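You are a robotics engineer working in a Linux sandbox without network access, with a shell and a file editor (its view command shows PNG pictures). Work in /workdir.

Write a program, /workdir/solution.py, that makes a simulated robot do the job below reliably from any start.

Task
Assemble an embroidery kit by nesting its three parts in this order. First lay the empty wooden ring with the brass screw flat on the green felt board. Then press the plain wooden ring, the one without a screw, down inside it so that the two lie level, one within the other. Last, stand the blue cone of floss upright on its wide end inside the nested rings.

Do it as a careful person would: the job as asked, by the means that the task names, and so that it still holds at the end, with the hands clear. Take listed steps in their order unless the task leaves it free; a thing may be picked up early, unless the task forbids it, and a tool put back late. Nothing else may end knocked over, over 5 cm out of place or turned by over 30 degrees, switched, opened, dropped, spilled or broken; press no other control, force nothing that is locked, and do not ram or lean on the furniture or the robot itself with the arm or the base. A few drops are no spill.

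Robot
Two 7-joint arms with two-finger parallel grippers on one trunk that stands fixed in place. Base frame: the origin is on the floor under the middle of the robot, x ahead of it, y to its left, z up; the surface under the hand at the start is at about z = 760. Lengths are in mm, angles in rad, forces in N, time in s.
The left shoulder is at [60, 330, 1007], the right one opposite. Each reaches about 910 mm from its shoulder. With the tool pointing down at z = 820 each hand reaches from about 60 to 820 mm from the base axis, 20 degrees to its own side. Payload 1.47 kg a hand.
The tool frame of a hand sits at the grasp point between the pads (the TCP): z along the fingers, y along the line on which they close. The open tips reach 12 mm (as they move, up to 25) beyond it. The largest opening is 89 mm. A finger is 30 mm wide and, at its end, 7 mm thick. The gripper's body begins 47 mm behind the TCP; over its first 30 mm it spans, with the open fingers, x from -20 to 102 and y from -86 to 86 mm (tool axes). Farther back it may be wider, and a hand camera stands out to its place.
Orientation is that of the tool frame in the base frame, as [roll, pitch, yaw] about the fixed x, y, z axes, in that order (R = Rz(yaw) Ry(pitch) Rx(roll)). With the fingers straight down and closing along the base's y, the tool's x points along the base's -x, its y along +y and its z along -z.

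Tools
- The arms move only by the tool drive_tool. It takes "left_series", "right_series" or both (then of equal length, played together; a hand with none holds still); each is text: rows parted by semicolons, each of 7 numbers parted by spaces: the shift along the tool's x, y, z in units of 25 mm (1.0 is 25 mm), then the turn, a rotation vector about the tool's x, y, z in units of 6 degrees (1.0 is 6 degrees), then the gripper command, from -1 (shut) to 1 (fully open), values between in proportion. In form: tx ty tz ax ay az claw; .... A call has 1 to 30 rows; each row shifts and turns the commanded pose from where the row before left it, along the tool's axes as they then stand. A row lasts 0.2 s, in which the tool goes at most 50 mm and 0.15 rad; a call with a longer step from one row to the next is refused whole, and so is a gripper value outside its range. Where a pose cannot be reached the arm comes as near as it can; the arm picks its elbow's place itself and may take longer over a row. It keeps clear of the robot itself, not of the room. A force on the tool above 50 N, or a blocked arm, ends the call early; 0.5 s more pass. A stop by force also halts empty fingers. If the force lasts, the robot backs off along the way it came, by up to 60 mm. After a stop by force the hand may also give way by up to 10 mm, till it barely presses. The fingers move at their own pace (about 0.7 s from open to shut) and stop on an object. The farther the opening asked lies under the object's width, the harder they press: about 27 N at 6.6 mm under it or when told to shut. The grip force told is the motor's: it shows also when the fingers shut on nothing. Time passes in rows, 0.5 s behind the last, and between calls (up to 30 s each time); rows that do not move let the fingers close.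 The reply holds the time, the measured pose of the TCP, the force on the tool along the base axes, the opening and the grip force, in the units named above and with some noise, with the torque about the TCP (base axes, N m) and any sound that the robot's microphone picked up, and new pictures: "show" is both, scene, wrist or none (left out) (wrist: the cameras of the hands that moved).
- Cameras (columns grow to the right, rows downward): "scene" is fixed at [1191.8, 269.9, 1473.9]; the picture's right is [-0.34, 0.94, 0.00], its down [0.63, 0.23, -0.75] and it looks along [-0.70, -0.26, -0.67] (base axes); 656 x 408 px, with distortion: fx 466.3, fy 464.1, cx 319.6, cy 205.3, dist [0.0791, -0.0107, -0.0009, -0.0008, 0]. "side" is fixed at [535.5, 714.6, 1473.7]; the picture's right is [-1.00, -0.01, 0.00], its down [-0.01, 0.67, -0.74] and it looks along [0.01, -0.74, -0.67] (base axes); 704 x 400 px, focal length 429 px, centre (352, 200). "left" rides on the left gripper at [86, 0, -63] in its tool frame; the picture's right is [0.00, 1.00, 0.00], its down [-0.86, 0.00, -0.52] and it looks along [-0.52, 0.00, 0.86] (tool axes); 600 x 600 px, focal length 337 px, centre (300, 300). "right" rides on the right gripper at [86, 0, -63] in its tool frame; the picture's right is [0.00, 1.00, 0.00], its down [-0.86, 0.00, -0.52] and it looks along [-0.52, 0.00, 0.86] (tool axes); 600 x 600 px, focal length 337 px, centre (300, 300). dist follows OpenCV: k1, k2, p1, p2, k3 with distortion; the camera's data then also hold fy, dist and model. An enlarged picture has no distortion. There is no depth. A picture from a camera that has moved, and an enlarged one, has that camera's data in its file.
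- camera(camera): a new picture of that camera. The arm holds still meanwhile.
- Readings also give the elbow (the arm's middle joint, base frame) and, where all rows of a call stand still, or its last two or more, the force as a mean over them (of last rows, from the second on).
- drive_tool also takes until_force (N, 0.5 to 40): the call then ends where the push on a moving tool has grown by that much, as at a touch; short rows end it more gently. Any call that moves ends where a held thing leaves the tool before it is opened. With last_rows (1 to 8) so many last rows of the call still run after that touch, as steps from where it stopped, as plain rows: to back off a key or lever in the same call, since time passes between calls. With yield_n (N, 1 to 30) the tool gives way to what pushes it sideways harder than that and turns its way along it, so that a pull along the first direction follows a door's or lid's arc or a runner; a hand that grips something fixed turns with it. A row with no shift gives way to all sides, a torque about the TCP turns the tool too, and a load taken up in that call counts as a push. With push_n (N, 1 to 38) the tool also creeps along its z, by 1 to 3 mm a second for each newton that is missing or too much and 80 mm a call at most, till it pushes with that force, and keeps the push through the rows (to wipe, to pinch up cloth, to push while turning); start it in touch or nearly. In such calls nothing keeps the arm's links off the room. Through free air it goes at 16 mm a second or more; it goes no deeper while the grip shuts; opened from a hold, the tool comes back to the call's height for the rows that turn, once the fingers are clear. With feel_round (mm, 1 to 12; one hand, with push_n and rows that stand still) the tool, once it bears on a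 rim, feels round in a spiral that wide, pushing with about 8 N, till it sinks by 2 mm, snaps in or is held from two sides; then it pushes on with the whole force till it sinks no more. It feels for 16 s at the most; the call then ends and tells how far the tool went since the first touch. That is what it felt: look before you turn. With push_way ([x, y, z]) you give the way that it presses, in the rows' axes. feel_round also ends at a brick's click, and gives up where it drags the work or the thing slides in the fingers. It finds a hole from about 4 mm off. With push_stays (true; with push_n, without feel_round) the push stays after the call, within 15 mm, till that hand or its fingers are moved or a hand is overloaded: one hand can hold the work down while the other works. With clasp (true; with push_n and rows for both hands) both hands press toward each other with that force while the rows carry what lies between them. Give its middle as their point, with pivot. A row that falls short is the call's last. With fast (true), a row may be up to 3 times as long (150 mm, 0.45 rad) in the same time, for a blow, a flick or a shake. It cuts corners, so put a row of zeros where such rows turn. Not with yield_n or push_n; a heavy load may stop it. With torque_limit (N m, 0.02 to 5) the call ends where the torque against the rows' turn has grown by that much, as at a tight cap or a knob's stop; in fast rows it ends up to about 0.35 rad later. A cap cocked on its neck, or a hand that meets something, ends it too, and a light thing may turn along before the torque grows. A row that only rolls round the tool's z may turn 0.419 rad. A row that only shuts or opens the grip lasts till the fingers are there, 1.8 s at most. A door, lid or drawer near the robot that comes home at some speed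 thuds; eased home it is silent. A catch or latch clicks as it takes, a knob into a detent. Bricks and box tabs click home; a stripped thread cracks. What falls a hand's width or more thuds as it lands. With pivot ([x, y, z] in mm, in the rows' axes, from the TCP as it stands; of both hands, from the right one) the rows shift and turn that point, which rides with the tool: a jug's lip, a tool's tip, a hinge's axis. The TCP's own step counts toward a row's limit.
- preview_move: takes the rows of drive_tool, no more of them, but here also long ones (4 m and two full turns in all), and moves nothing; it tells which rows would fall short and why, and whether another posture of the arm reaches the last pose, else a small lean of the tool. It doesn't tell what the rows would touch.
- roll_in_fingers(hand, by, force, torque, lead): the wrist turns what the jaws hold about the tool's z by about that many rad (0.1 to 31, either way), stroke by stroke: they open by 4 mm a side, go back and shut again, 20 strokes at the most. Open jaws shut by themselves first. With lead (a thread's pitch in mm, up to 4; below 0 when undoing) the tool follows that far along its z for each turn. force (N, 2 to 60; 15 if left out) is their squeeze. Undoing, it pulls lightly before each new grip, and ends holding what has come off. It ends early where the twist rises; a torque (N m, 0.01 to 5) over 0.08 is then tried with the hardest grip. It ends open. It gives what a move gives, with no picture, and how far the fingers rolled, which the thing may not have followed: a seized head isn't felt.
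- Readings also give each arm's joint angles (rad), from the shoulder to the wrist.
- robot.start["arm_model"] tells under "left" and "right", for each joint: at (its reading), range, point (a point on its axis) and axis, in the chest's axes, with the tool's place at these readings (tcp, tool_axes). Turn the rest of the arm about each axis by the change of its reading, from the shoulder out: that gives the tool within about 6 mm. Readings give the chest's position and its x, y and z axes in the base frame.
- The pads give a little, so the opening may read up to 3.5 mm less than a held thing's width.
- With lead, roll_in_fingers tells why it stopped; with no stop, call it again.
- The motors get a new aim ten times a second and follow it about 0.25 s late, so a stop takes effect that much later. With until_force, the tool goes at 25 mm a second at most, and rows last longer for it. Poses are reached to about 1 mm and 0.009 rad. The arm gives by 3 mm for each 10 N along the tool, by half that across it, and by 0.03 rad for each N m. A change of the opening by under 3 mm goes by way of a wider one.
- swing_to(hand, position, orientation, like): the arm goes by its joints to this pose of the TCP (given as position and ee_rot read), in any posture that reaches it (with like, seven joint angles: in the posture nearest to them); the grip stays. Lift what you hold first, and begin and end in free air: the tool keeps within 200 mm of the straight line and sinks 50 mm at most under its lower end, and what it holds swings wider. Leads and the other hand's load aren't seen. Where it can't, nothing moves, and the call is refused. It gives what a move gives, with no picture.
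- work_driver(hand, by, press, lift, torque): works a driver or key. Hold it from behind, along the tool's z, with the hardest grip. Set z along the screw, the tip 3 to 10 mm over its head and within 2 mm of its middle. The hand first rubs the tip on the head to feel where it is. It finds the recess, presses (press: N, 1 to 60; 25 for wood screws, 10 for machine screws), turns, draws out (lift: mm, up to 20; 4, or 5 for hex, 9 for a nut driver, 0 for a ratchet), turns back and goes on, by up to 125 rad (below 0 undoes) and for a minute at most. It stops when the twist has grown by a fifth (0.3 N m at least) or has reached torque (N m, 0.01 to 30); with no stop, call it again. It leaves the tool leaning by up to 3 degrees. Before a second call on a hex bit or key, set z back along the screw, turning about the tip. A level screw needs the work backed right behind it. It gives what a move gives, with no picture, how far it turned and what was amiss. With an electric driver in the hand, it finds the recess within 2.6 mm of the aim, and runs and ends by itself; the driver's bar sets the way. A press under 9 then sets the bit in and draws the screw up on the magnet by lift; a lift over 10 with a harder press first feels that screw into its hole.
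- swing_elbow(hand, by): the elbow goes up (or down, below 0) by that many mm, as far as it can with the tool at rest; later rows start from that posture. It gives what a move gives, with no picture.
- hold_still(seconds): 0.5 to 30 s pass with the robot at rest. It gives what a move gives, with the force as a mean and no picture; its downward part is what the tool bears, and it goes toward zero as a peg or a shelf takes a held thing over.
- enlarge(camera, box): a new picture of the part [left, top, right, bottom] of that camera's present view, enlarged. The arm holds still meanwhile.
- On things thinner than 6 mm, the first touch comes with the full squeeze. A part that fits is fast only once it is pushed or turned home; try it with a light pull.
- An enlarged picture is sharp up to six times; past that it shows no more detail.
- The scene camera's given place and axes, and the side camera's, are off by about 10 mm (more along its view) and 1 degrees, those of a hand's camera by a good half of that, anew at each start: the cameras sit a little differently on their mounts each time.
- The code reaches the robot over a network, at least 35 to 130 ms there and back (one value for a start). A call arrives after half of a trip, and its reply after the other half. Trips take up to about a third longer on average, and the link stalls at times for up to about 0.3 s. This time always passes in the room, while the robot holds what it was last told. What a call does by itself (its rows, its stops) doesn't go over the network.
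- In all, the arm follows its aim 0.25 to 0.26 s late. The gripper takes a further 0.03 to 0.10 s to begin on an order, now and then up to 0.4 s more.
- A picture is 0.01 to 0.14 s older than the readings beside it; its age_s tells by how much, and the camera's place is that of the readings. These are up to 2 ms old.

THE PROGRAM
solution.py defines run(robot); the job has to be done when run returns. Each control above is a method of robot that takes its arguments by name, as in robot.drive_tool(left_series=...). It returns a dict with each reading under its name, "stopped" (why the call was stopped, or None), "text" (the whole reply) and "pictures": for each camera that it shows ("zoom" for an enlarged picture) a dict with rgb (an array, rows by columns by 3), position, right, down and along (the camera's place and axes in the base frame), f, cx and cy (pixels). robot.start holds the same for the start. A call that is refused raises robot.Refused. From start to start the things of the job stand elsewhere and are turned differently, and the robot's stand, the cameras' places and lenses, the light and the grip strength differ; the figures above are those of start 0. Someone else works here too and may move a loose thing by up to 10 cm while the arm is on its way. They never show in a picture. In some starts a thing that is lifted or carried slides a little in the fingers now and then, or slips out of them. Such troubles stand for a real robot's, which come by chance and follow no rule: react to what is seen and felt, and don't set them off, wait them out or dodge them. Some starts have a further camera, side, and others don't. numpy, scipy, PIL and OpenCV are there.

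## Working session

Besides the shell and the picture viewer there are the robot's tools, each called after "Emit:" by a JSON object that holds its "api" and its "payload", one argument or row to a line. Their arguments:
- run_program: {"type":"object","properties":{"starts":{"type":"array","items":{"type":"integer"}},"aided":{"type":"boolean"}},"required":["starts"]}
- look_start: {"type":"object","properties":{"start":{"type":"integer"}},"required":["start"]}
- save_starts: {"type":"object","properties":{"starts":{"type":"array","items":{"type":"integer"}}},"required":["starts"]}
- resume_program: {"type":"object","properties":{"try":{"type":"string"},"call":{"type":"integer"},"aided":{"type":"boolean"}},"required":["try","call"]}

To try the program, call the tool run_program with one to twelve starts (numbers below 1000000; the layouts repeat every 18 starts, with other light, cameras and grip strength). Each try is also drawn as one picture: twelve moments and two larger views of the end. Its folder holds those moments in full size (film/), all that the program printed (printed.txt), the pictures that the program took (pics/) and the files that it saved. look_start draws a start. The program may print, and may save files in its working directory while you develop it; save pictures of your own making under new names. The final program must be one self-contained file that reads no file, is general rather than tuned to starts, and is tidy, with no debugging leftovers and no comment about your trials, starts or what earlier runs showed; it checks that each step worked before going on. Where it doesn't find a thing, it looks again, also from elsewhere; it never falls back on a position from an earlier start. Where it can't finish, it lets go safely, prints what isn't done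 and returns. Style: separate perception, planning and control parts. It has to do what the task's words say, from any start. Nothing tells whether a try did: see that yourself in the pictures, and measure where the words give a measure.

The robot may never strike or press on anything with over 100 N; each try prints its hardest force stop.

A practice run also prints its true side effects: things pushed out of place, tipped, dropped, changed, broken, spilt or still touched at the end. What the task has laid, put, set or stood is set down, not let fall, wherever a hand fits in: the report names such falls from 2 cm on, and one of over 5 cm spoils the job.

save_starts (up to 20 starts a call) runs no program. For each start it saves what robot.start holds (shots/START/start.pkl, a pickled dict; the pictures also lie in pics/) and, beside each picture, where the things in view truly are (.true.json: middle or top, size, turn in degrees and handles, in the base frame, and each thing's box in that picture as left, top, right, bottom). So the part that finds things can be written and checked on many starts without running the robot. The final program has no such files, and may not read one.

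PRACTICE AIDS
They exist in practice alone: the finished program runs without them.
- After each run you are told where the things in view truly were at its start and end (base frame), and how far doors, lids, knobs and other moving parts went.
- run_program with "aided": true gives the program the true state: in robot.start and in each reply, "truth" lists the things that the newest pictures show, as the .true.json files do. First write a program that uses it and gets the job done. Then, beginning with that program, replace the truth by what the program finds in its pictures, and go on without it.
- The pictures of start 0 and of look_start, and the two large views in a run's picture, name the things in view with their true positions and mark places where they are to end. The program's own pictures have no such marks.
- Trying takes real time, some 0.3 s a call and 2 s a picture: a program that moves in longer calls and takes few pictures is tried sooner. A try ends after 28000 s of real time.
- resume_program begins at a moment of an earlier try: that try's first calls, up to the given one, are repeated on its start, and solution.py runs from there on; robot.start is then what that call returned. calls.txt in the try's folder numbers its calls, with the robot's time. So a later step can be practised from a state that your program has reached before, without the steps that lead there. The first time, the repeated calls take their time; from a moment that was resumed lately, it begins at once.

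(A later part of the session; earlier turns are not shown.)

View /tmp/scene0.png

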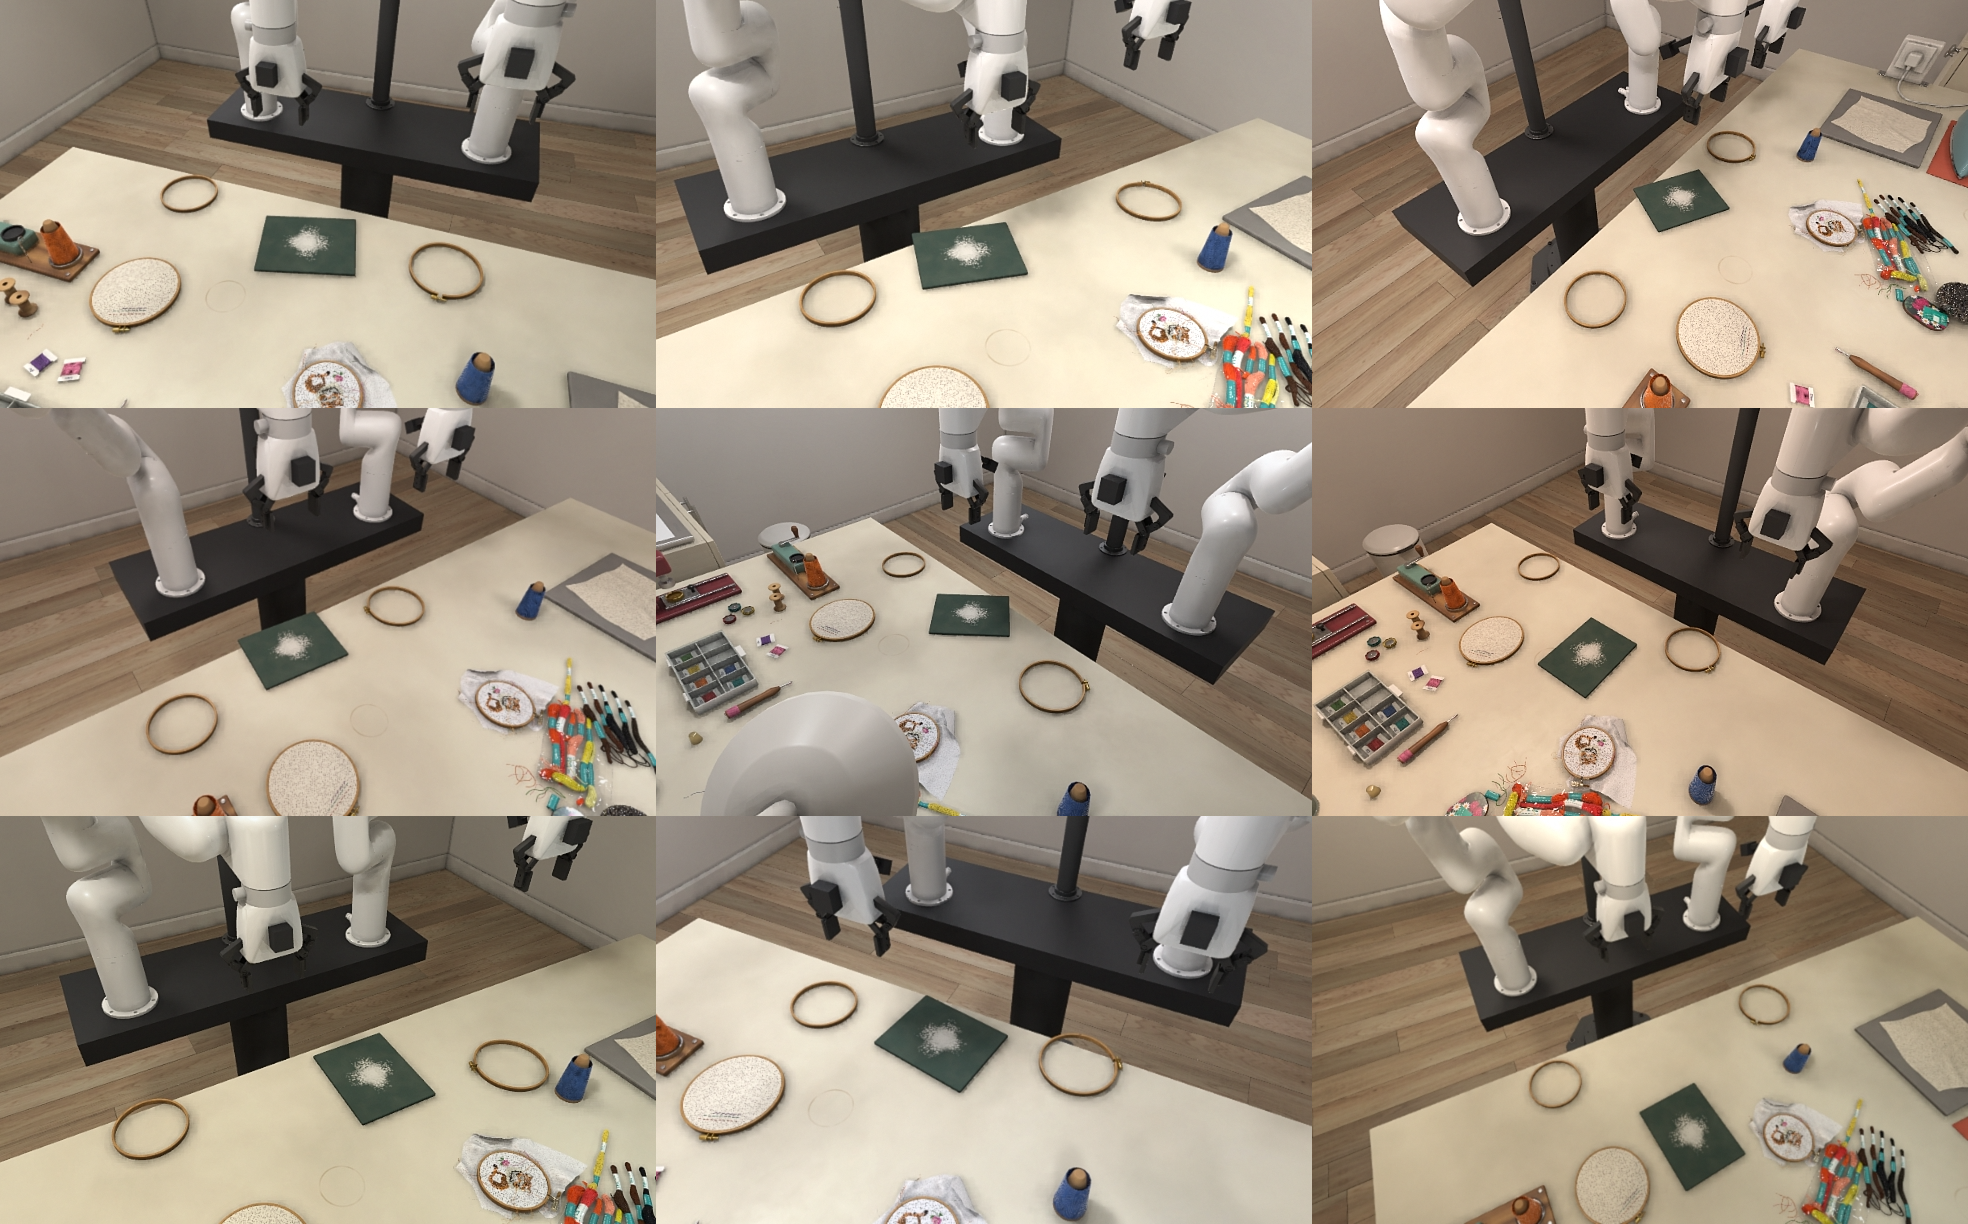

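View /tmp/scene1.png

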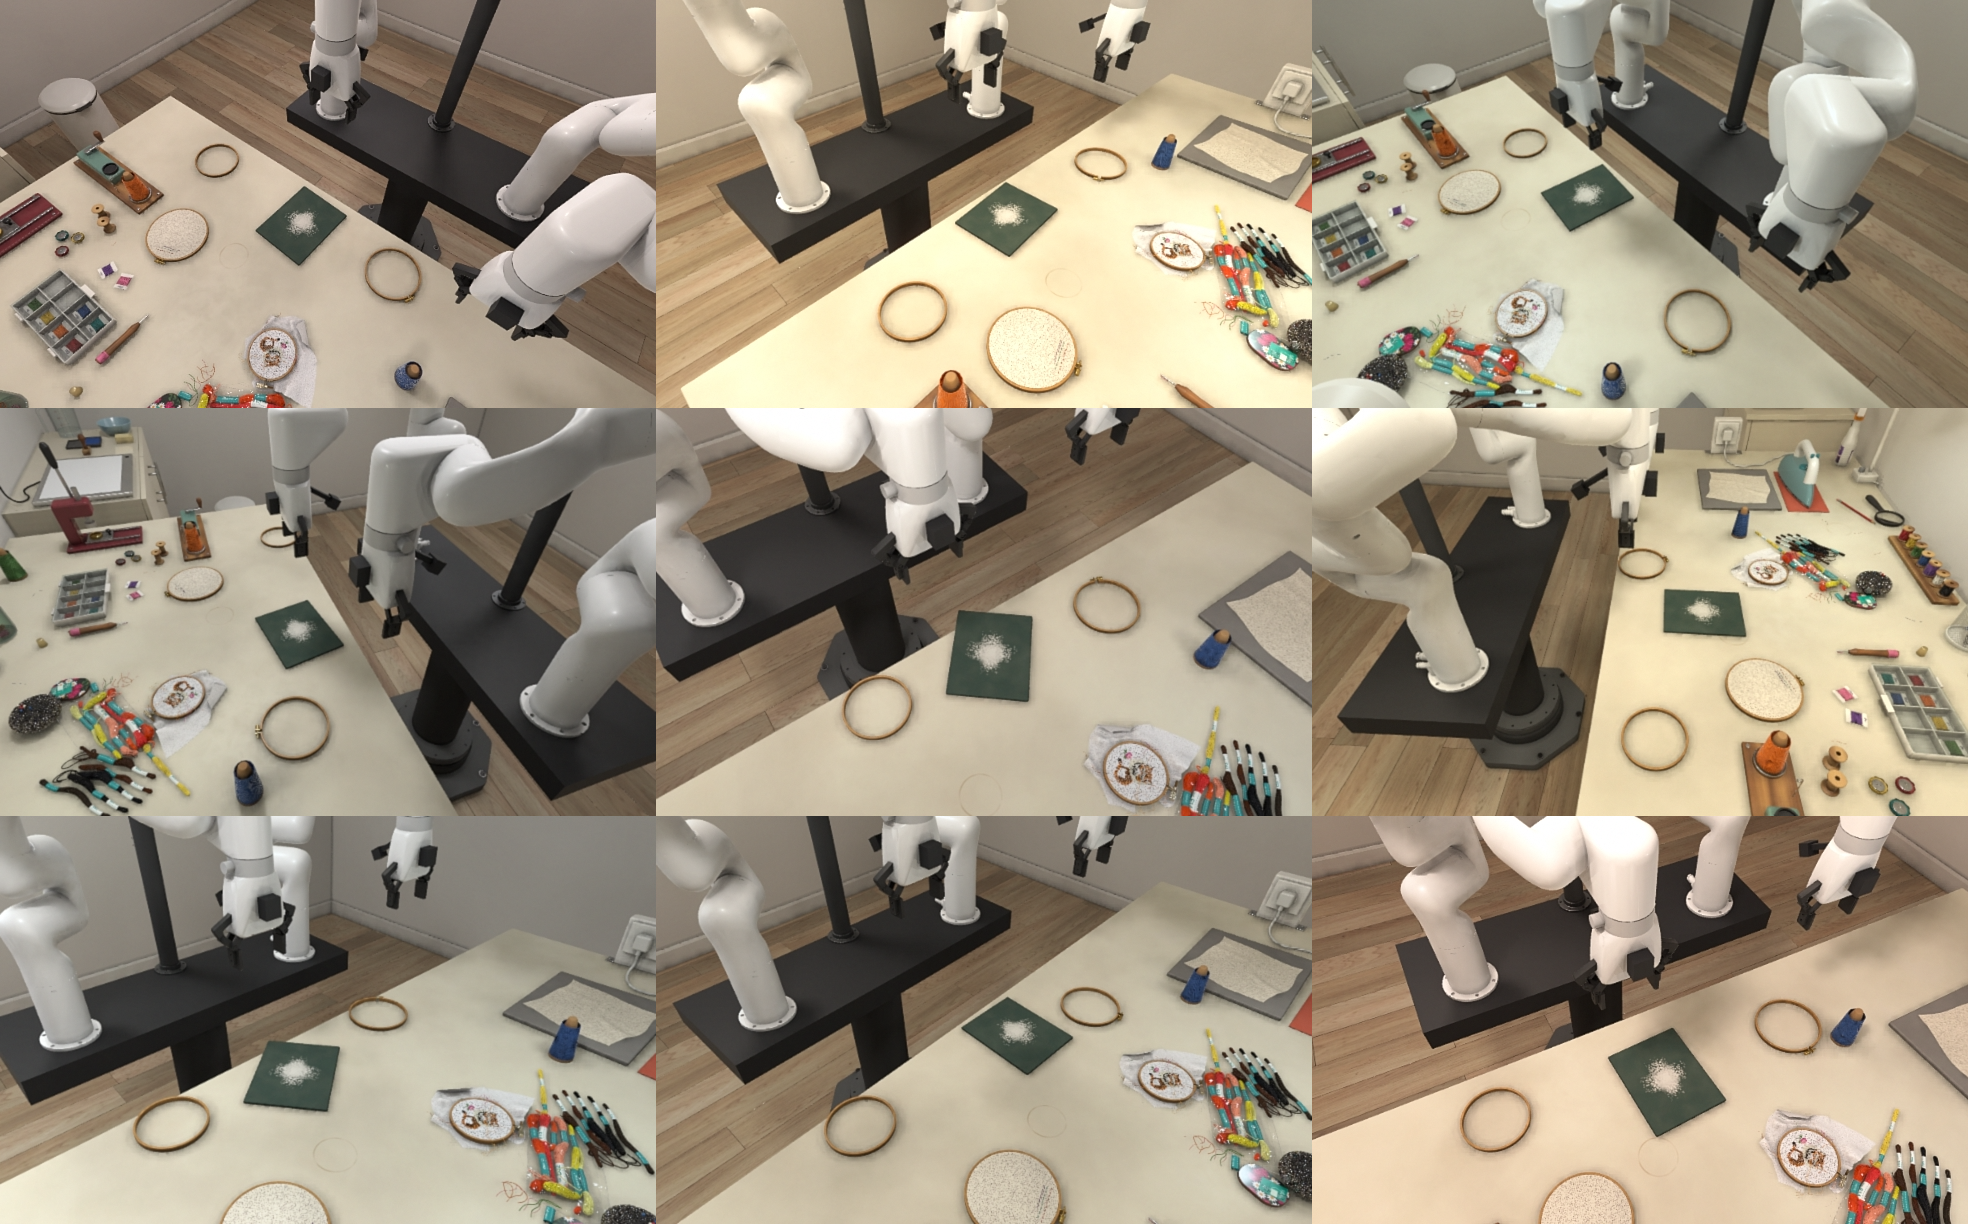

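```bash
cd /workdir; python3 -c "
from PIL import Image
import glob
W,H=400,400
for cam in ['left','right']:
    im=Image.new('RGB',(W*5,H*4))
    for j in range(18):
        im.paste(Image.open(f'/workdir/shots/{j}/pics/000_{cam}.png').resize((W,H)),((j%5)*W,(j//5)*H))
    im.save(f'/tmp/{cam}.png')
"; python3 - <<'E'
import json
for t in json.load(open('/workdir/shots/7/pics/000_left.true.json'))['things']: print(t)
E
```

```text
{'name': 'outer hoop ring', 'centre': [502.0, 228.0, 765.0], 'size': [70.0, 149.0, 10.0], 'yaw': 28.0, 'tilt': 0, 'foot_top_z': [760.0, 770.0], 'box': [121, 209, 258, 314]}
{'name': 'felt bead board', 'centre': [529.0, -43.0, 764.0], 'size': [160.0, 200.0, 8.0], 'yaw': 171.0, 'tilt': 0, 'foot_top_z': [760.0, 768.0], 'box': [0, 234, 62, 371]}
{'name': 'inner hoop ring', 'centre': [546.0, -300.0, 765.0], 'size': [129.0, 129.0, 10.0], 'yaw': 86.0, 'tilt': 0, 'foot_top_z': [760.0, 770.0]}
{'name': 'outer ring', 'top': [474.0, 207.0, 760.0], 'size': [132.0, 132.0], 'yaw': 28.0}
{'name': 'floss cone', 'centre': [727.0, 271.0, 808.0], 'size': [48.0, 47.0, 96.0], 'yaw': 114.0, 'tilt': 0, 'foot_top_z': [760.0, 856.0], 'box': [244, 415, 284, 506]}
{'name': 'outer ring screw', 'centre': [444.0, 276.0, 765.0], 'moves': 'turns', 'axis': [-0.88, -0.47, 0.0], 'pivot': [438.0, 273.0, 765.0], 'now': 0.0, 'shut_open': [0.0, 2880.0], 'box': [240, 194, 263, 226]}
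{'name': 'outer ring half', 'centre': [436.0, 186.0, 765.0], 'moves': 'turns', 'axis': [0.0, 0.0, -1.0], 'pivot': [506.0, 147.0, 765.0], 'now': 0.0, 'shut_open': [0.0, 3.0], 'box': [97, 165, 252, 282]}
{'name': 'practice hoop', 'centre': [790.0, -298.0, 765.0], 'size': [158.0, 169.0, 11.0], 'yaw': -70.0, 'tilt': 0, 'foot_top_z': [760.0, 771.0]}
{'name': 'practice hoop screw', 'centre': [867.0, -278.0, 765.0], 'moves': 'turns', 'axis': [-0.34, 0.94, 0.0], 'pivot': [865.0, -271.0, 765.0], 'now': 0.0, 'shut_open': [-360.0, 0.0]}
{'name': 'floss cone', 'centre': [765.0, -470.0, 824.0], 'size': [48.0, 47.0, 96.0], 'yaw': -90.0, 'tilt': 0, 'foot_top_z': [776.0, 872.0]}
```

View /tmp/left.png

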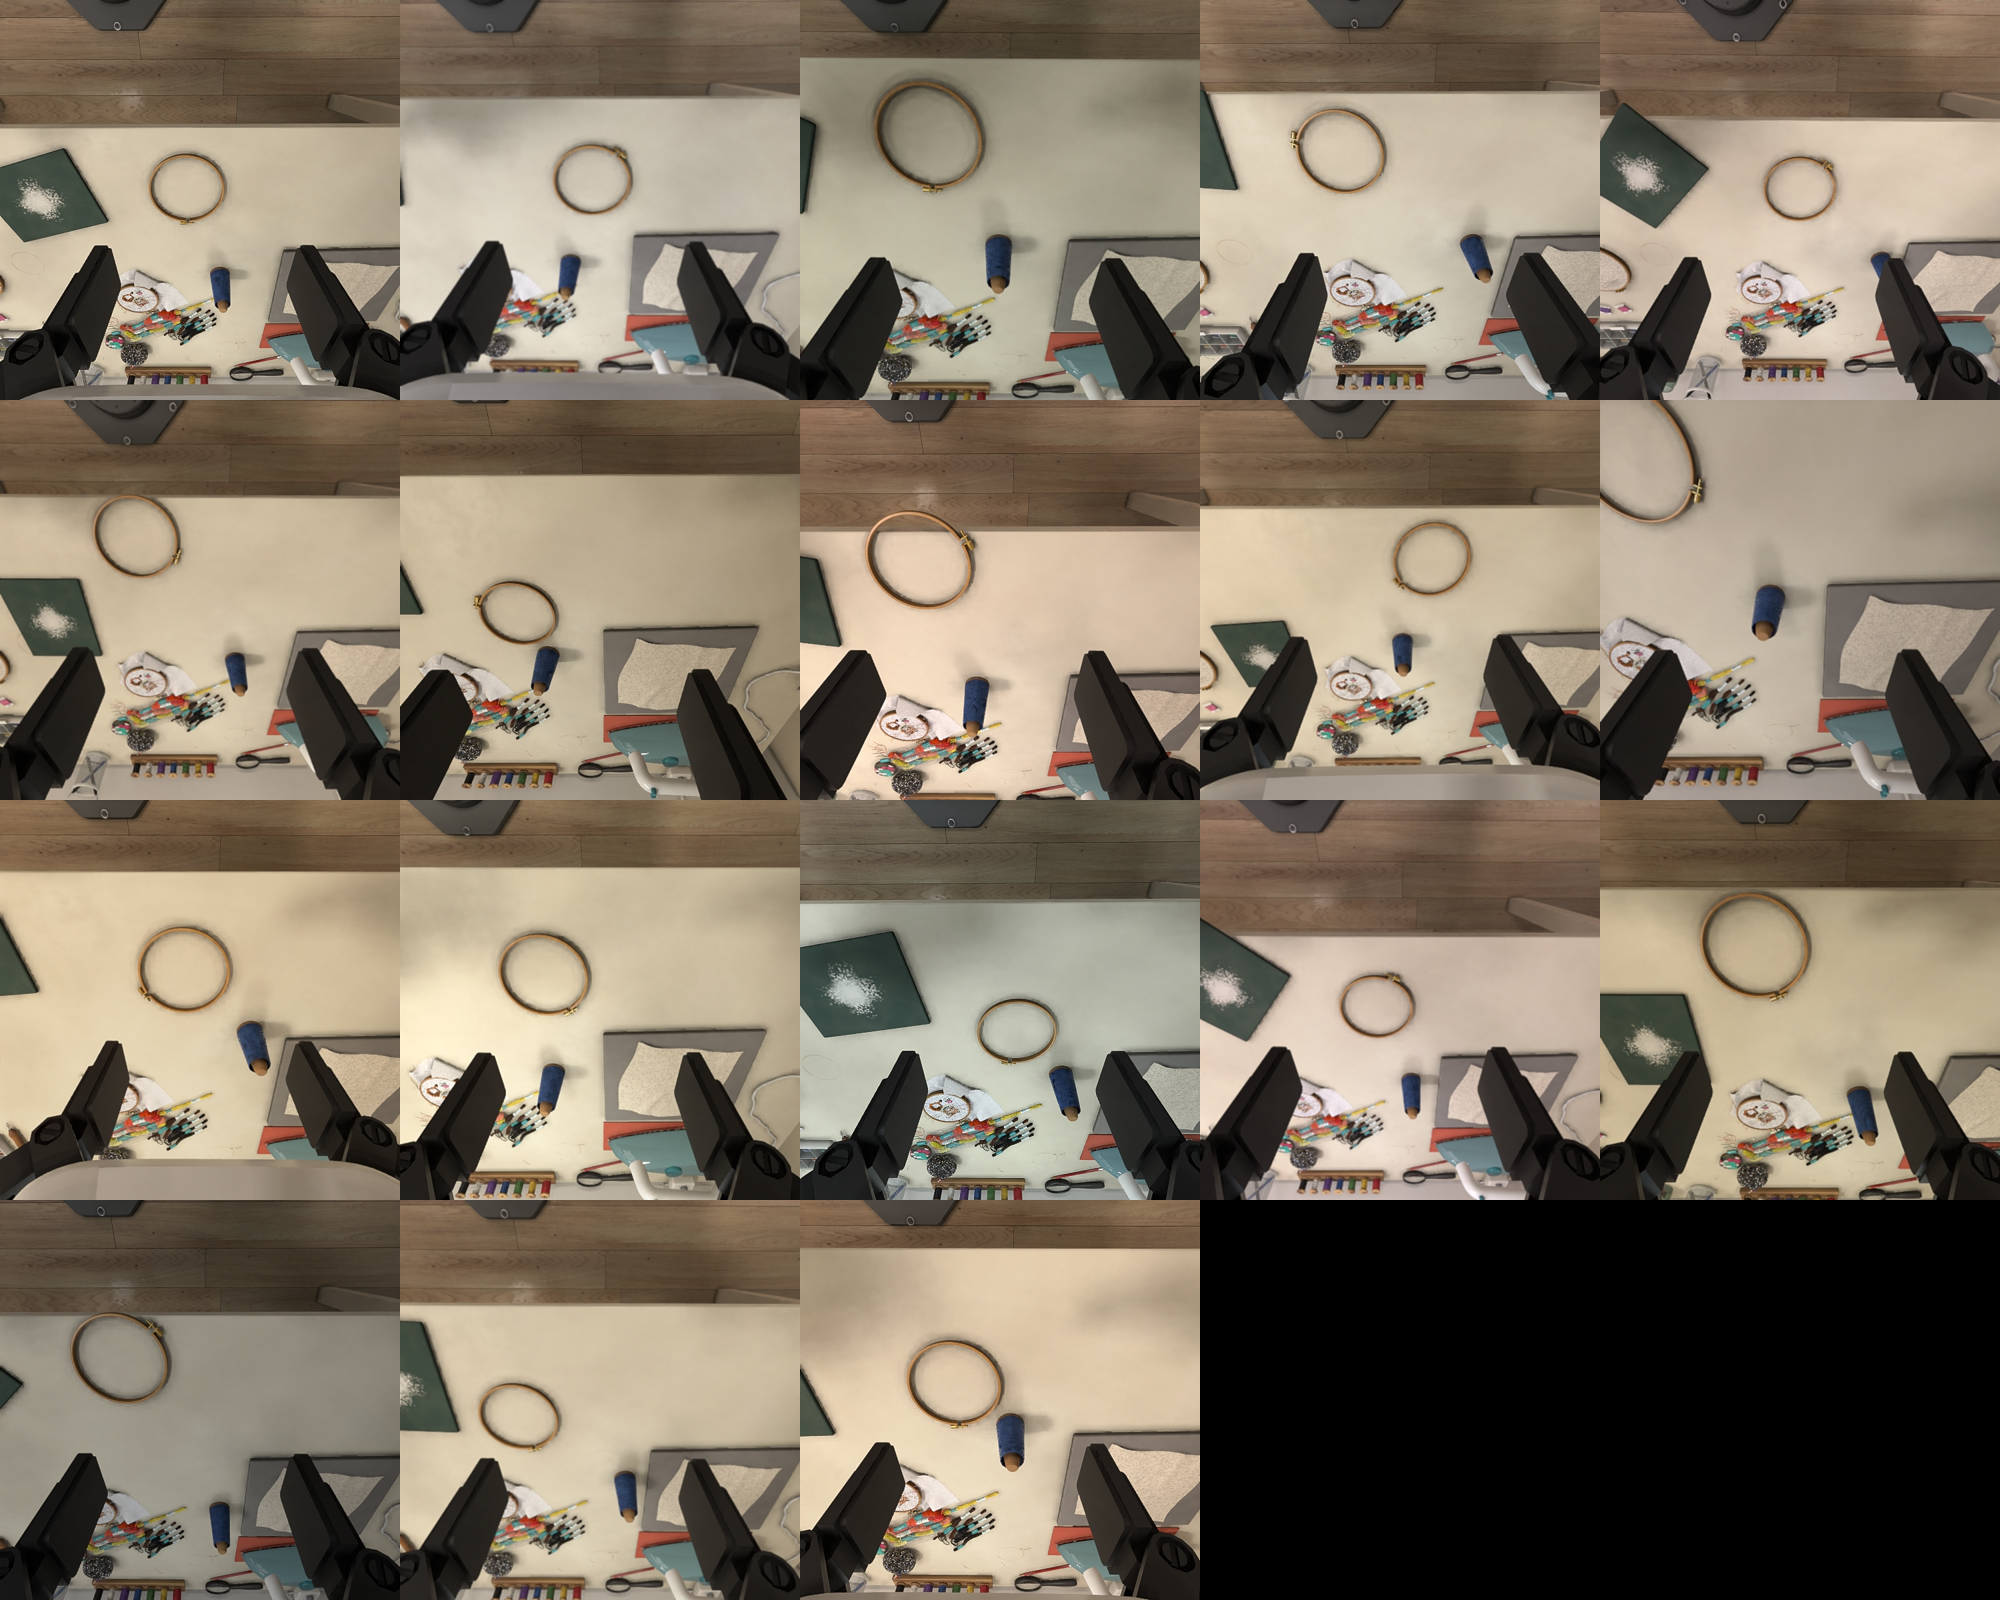

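View /tmp/right.png

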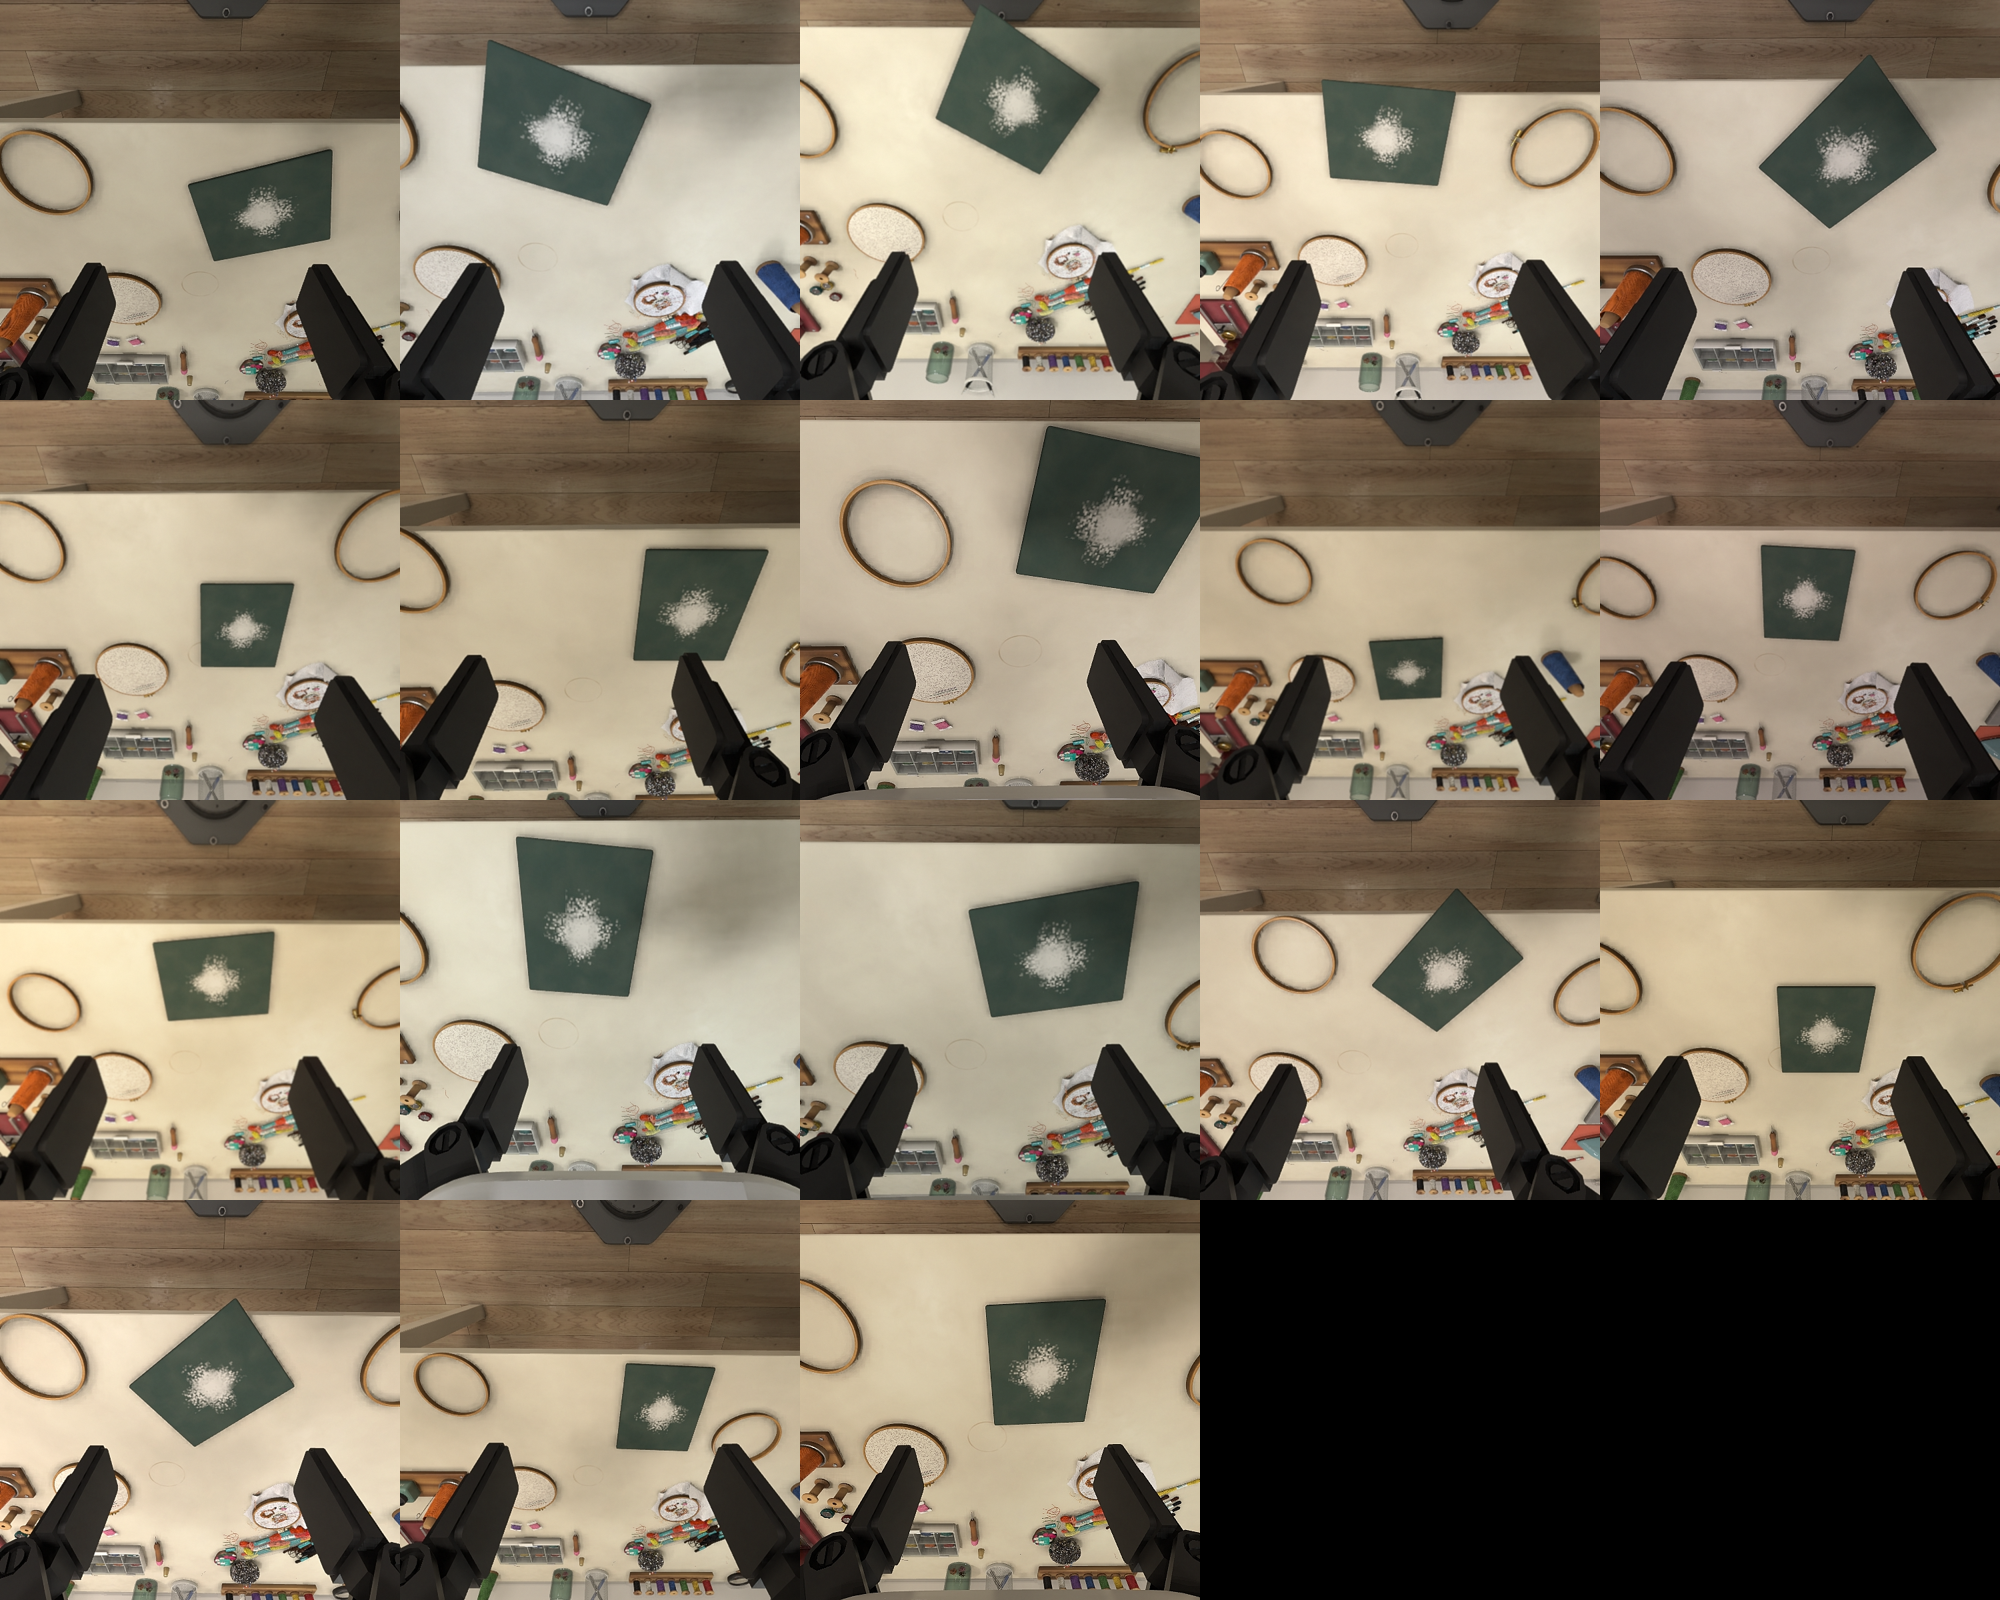

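```bash
mkdir -p /workdir/dev && cd /workdir && cat > dev/base.py <<'E'
import numpy as np, pickle
from scipy.spatial.transform import Rotation as Rot
np.set_printoptions(precision=2, suppress=True, linewidth=160)
def down(yaw, tilt=0.0):
    return Rot.from_euler('z', yaw).as_matrix() @ Rot.from_euler('y', -tilt).as_matrix() @ np.diag([-1., 1, -1])
class Arm:
    def __init__(s, robot, side):
        s.robot, s.side, s.claw = robot, side, 1.0
        s.take(robot.start)
    def take(s, r):
        s.r = r
        s.p = np.array(r[s.side+'_position'], float)
        s.R = Rot.from_euler('xyz', r[s.side+'_ee_rot']).as_matrix()
        s.gap = r[s.side+'_finger_gap']; s.F = np.array(r[s.side+'_wrist_force'])
        return r
    def rows(s, p, R, step=40., turn=0.13, claw=None, hold=0):
        if claw is not None: s.claw = claw
        d = np.array(p)-s.p; w = Rot.from_matrix(s.R.T@R).as_rotvec()
        n = max(1, int(np.ceil(max(np.linalg.norm(d)/step, np.linalg.norm(w)/turn))))
        out = []
        for i in range(n):
            Ri = s.R@Rot.from_rotvec(w*i/n).as_matrix()
            out.append([*(Ri.T@d/n/25), *(np.degrees(w/n)/6), s.claw])
        out += [[0]*6+[s.claw]]*hold
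        return out
    def send(s, rows, **kw):
        for i in range(0, len(rows), 30):
            t = ';'.join(' '.join('%.5f' % v for v in r) for r in rows[i:i+30])
            r = s.take(s.robot.drive_tool(**{s.side+'_series': t}, **kw))
        return r
    def go(s, p, R=None, step=40., turn=0.13, claw=None, hold=0, **kw):
        R = s.R if R is None else R
        r = s.send(s.rows(p, R, step, turn, claw, hold), **kw)
        print(s.side, 't=%.1f' % r['clock'], 'at', s.p, 'err', s.p-np.array(p), np.degrees(Rot.from_matrix(s.R@R.T).as_rotvec()), 'gap', s.gap, 'F', s.F, 'stop', r['stopped'], 'q', r[s.side+'_joint angles'])
        return r
    def grip(s, claw):
        s.claw = claw
        r = s.send([[0]*6+[claw]])
        print(s.side, 'grip', claw, 'gap', s.gap, r[s.side+'_gripper_force'], s.p, s.F)
        return r
def truth(r):
    return {t['name']: t for t in reversed(r['truth'])} if isinstance(r['truth'], list) else r['truth']
LOG = []
def snap(arm, tag, box=None):
    r = arm.robot.camera(camera=arm.side) if box is None else arm.robot.enlarge(camera=arm.side, box=box)
    pic = list(r['pictures'].values())[0]
    LOG.append(dict(tag=tag, side=arm.side, pic=pic, p=arm.p, R=arm.R, gap=arm.gap, truth=r.get('truth'), keys=[k for k in r]))
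    pickle.dump(LOG, open('log.pkl', 'wb'))
    return r
E
cat > dev/e1.py <<'E'
def run(robot):
    print(robot.start['truth'])
    T = truth(robot.start)
    L, Rr = Arm(robot, 'left'), Arm(robot, 'right')
    o = np.array(T['outer ring']['top']); i = np.array(T['inner hoop ring']['centre']); c = np.array(T['floss cone']['centre'])
    r = L.go([o[0]-20, o[1], 900], down(0.3)); print(r['text'])
    r = snap(L, 'outer'); print(r['text'], r.keys())
    r = snap(L, 'outer_zoom', [200, 200, 400, 400]); print(r['text'], {k: (v if k != 'rgb' else v.shape) for k, v in r['pictures']['zoom'].items()})
    L.go([o[0], o[1], 830], down(0.3)); snap(L, 'outer_close')
    for claw in (1, 0, -0.5, -0.8, -1):
        L.grip(claw)
        L.go([o[0], o[1], 795])
        r = L.go([o[0], o[1], 760], step=2., until_force=3); print(r['text'] if claw == 1 else '')
        r = L.take(robot.hold_still(seconds=0.5)); print('  still', L.p, L.F)
        L.go([o[0], o[1], 800])
    snap(L, 'shut')
    L.grip(1)
    L.go([o[0], o[1], 900])
    L.go([c[0]-100, c[1], 900], down(0.3)); snap(L, 'cone')
    L.go([c[0]-80, c[1]-20, 850], down(0.3, 0.6)); snap(L, 'cone2')
    L.go([c[0]-150, c[1]-20, 950], down(0.3, 0.0))
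    Rr.go([i[0]-20, i[1], 900], down(-0.3)); snap(Rr, 'inner')
    Rr.go([i[0], i[1], 830], down(-0.3)); snap(Rr, 'inner_close')
    print(robot.preview_move(right_series='-20 0 0 0 0 0 1')['text'])
    print(robot.preview_move(right_series='-1 0 0 0 0 0 1'))
    print(robot.preview_move(right_series='0 0 0 0 0 -15 1'))
E
cat dev/base.py dev/e1.py > solution.py
```

```text
(no output)
```

Emit:
{"api": "run_program", "payload": {
  "starts": [0],
  "aided": true
}}

```text
start 0: the program ran to its end; ended at 37 s after 45 calls; force stops 0; side effects: none; picture: runs/002_start0/film.png
truly, at the start (base frame, mm): outer hoop ring middle [548.0, 253.0, 765.0], turned -90.0 degrees; felt bead board middle [566.0, 9.0, 764.0], turned 16.0 degrees; inner hoop ring middle [503.0, -310.0, 765.0], turned -10.0 degrees; outer ring top [543.0, 288.0, 760.0], turned -90.0 degrees; floss cone middle [775.0, 360.0, 808.0], turned 7.0 degrees; outer ring half middle [543.0, 331.0, 765.0], turned to 0.0 degrees (shut 0.0, open 3.0); outer ring screw middle [618.0, 281.0, 765.0], turned to 0.0 degrees (shut 0.0, open 2880.0); practice hoop middle [790.0, -248.0, 765.0], turned -70.0 degrees
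truly, at the end (base frame, mm): outer hoop ring middle [595.0, 305.0, 765.0], turned -72.0 degrees; felt bead board middle [566.0, 9.0, 764.0], turned 16.0 degrees; inner hoop ring middle [503.0, -310.0, 765.0], turned -10.0 degrees; outer ring top [579.0, 337.0, 760.0], turned -72.0 degrees; floss cone middle [775.0, 360.0, 808.0], turned 7.0 degrees; outer ring screw middle [652.0, 354.0, 765.0], turned to 0.0 degrees (shut 0.0, open 2880.0); outer ring half middle [565.0, 378.0, 765.0], turned to 0.0 degrees (shut 0.0, open 3.0); floss cone middle [765.0, -420.0, 824.0], turned -90.0 degrees; practice hoop middle [790.0, -248.0, 765.0], turned -70.0 degrees; parked thread middle [843.0, 195.0, 773.0]; parked thread middle [845.0, 198.0, 773.0]; parked thread middle [839.0, 187.0, 773.0]; linen cloth middle [836.0, 184.0, 764.0]; parked thread middle [859.0, 196.0, 772.0]; butter floss skein middle [892.0, 304.0, 766.0], turned -90.0 degrees; winder chuck middle [765.0, -530.0, 806.0], turned to 0.0 degrees (shut 0.0, open 360.0)
truly, parts that move: outer ring half turns from 0 (shut) to 3 (open) degrees: 0 at the start, 0 to 0 on the way, 0 at the end; outer ring screw turns from 0 (shut) to 2880 (open) degrees: 0 at the start, 0 to 0 on the way, 0 at the end; hoop thumb screw turns from -360 (shut) to 360 (open) degrees: -0 at the start, -0 to -0 on the way, -0 at the end; winder chuck turns from 0 (shut) to 360 (open) degrees: 0 at the start, 0 to 0 on the way, 0 at the end
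765.0], 'size': [70.0, 149.0, 10.0], 'yaw': -72.0, 'tilt': 0, 'foot_top_z': [760.0, 770.0]}, {'name': 'felt bead board', 'centre': [566.0, 9.0, 764.0], 'size': [160.0, 200.0, 8.0], 'yaw': 16.0, 'tilt': 0, 'foot_top_z': [760.0, 768.0]}, {'name': 'inner hoop ring', 'centre': [503.0, -310.0, 765.0], 'size': [129.0, 129.0, 10.0], 'yaw': -10.0, 'tilt': 0, 'foot_top_z': [760.0, 770.0]}, {'name': 'outer ring', 'top': [579.0, 337.0, 760.0], 'size': [132.0, 132.0], 'yaw': -72.0}, {'name': 'floss cone', 'centre': [775.0, 360.0, 808.0], 'size': [48.0, 47.0, 96.0], 'yaw': 7.0, 'tilt': 0, 'foot_top_z': [760.0, 856.0]}, {'name': 'outer ring screw', 'centre': [652.0, 354.0, 765.0], 'moves': 'turns', 'axis': [-0.32, 0.95, 0.0], 'pivot': [650.0, 361.0, 765.0], 'now': 0.0, 'shut_open': [0.0, 2880.0]}, {'name': 'outer ring half', 'centre': [565.0, 378.0, 765.0], 'moves': 'turns', 'axis': [0.0, 0.0, -1.0], 'pivot': [515.0, 315.0, 765.0], 'now': 0.0, 'shut_open': [0.0, 3.0]}, {'name': 'floss cone', 'centre': [765.0, -420.0, 824.0], 'size': [48.0, 47.0, 96.0], 'yaw': -90.0, 'tilt': 0, 'foot_top_z': [776.0, 872.0]}, {'name': 'practice hoop', 'centre': [790.0, -248.0, 765.0], 'size': [158.0, 169.0, 11.0], 'yaw': -70.0, 'tilt': 0, 'foot_top_z': [760.0, 771.0]}, {'name': 'parked thread', 'centre': [843.0, 195.0, 773.0], 'corners': [[853.0, 221.0, 763.0], [853.0, 221.0, 763.0], [839.0, 166.0, 772.0], [842.0, 167.0, 773.0]], 'top_z': 782.0}, {'name': 'parked thread', 'centre': [845.0, 198.0, 773.0], 'corners': [[867.0, 208.0, 768.0], [811.0, 204.0, 765.0], [811.0, 204.0, 765.0], [857.0, 169.0, 773.0]], 'top_z': 781.0}, {'name': 'parked thread', 'centre': [839.0, 187.0, 773.0], 'corners': [[848.0, 162.0, 774.0], [840.0, 200.0, 773.0], [820.0, 205.0, 767.0], [840.0, 155.0, 772.0]], 'top_z': 779.0}, {'name':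 'linen cloth', 'centre': [836.0, 184.0, 764.0], 'corners': [[931.0, 159.0, 760.0], [891.0, 283.0, 760.0], [759.0, 160.0, 764.0], [798.0, 89.0, 762.0]], 'top_z': 788.0}, {'name': 'parked thread', 'centre': [859.0, 196.0, 772.0], 'corners': [[869.0, 208.0, 765.0], [853.0, 206.0, 774.0], [858.0, 170.0, 773.0], [858.0, 170.0, 773.0]], 'top_z': 774.0}, {'name': 'butter floss skein', 'centre': [892.0, 304.0, 766.0], 'size': [126.0, 75.0, 12.0], 'yaw': -90.0, 'tilt': 0, 'foot_top_z': [760.0, 772.0]}, {'name': 'winder chuck', 'centre': [765.0, -530.0, 806.0], 'moves': 'turns', 'axis': [0.0, 0.0, 1.0], 'pivot': [765.0, -530.0, 802.0], 'now': 0.0, 'shut_open': [0.0, 360.0]}], 'pictures': {}}
```

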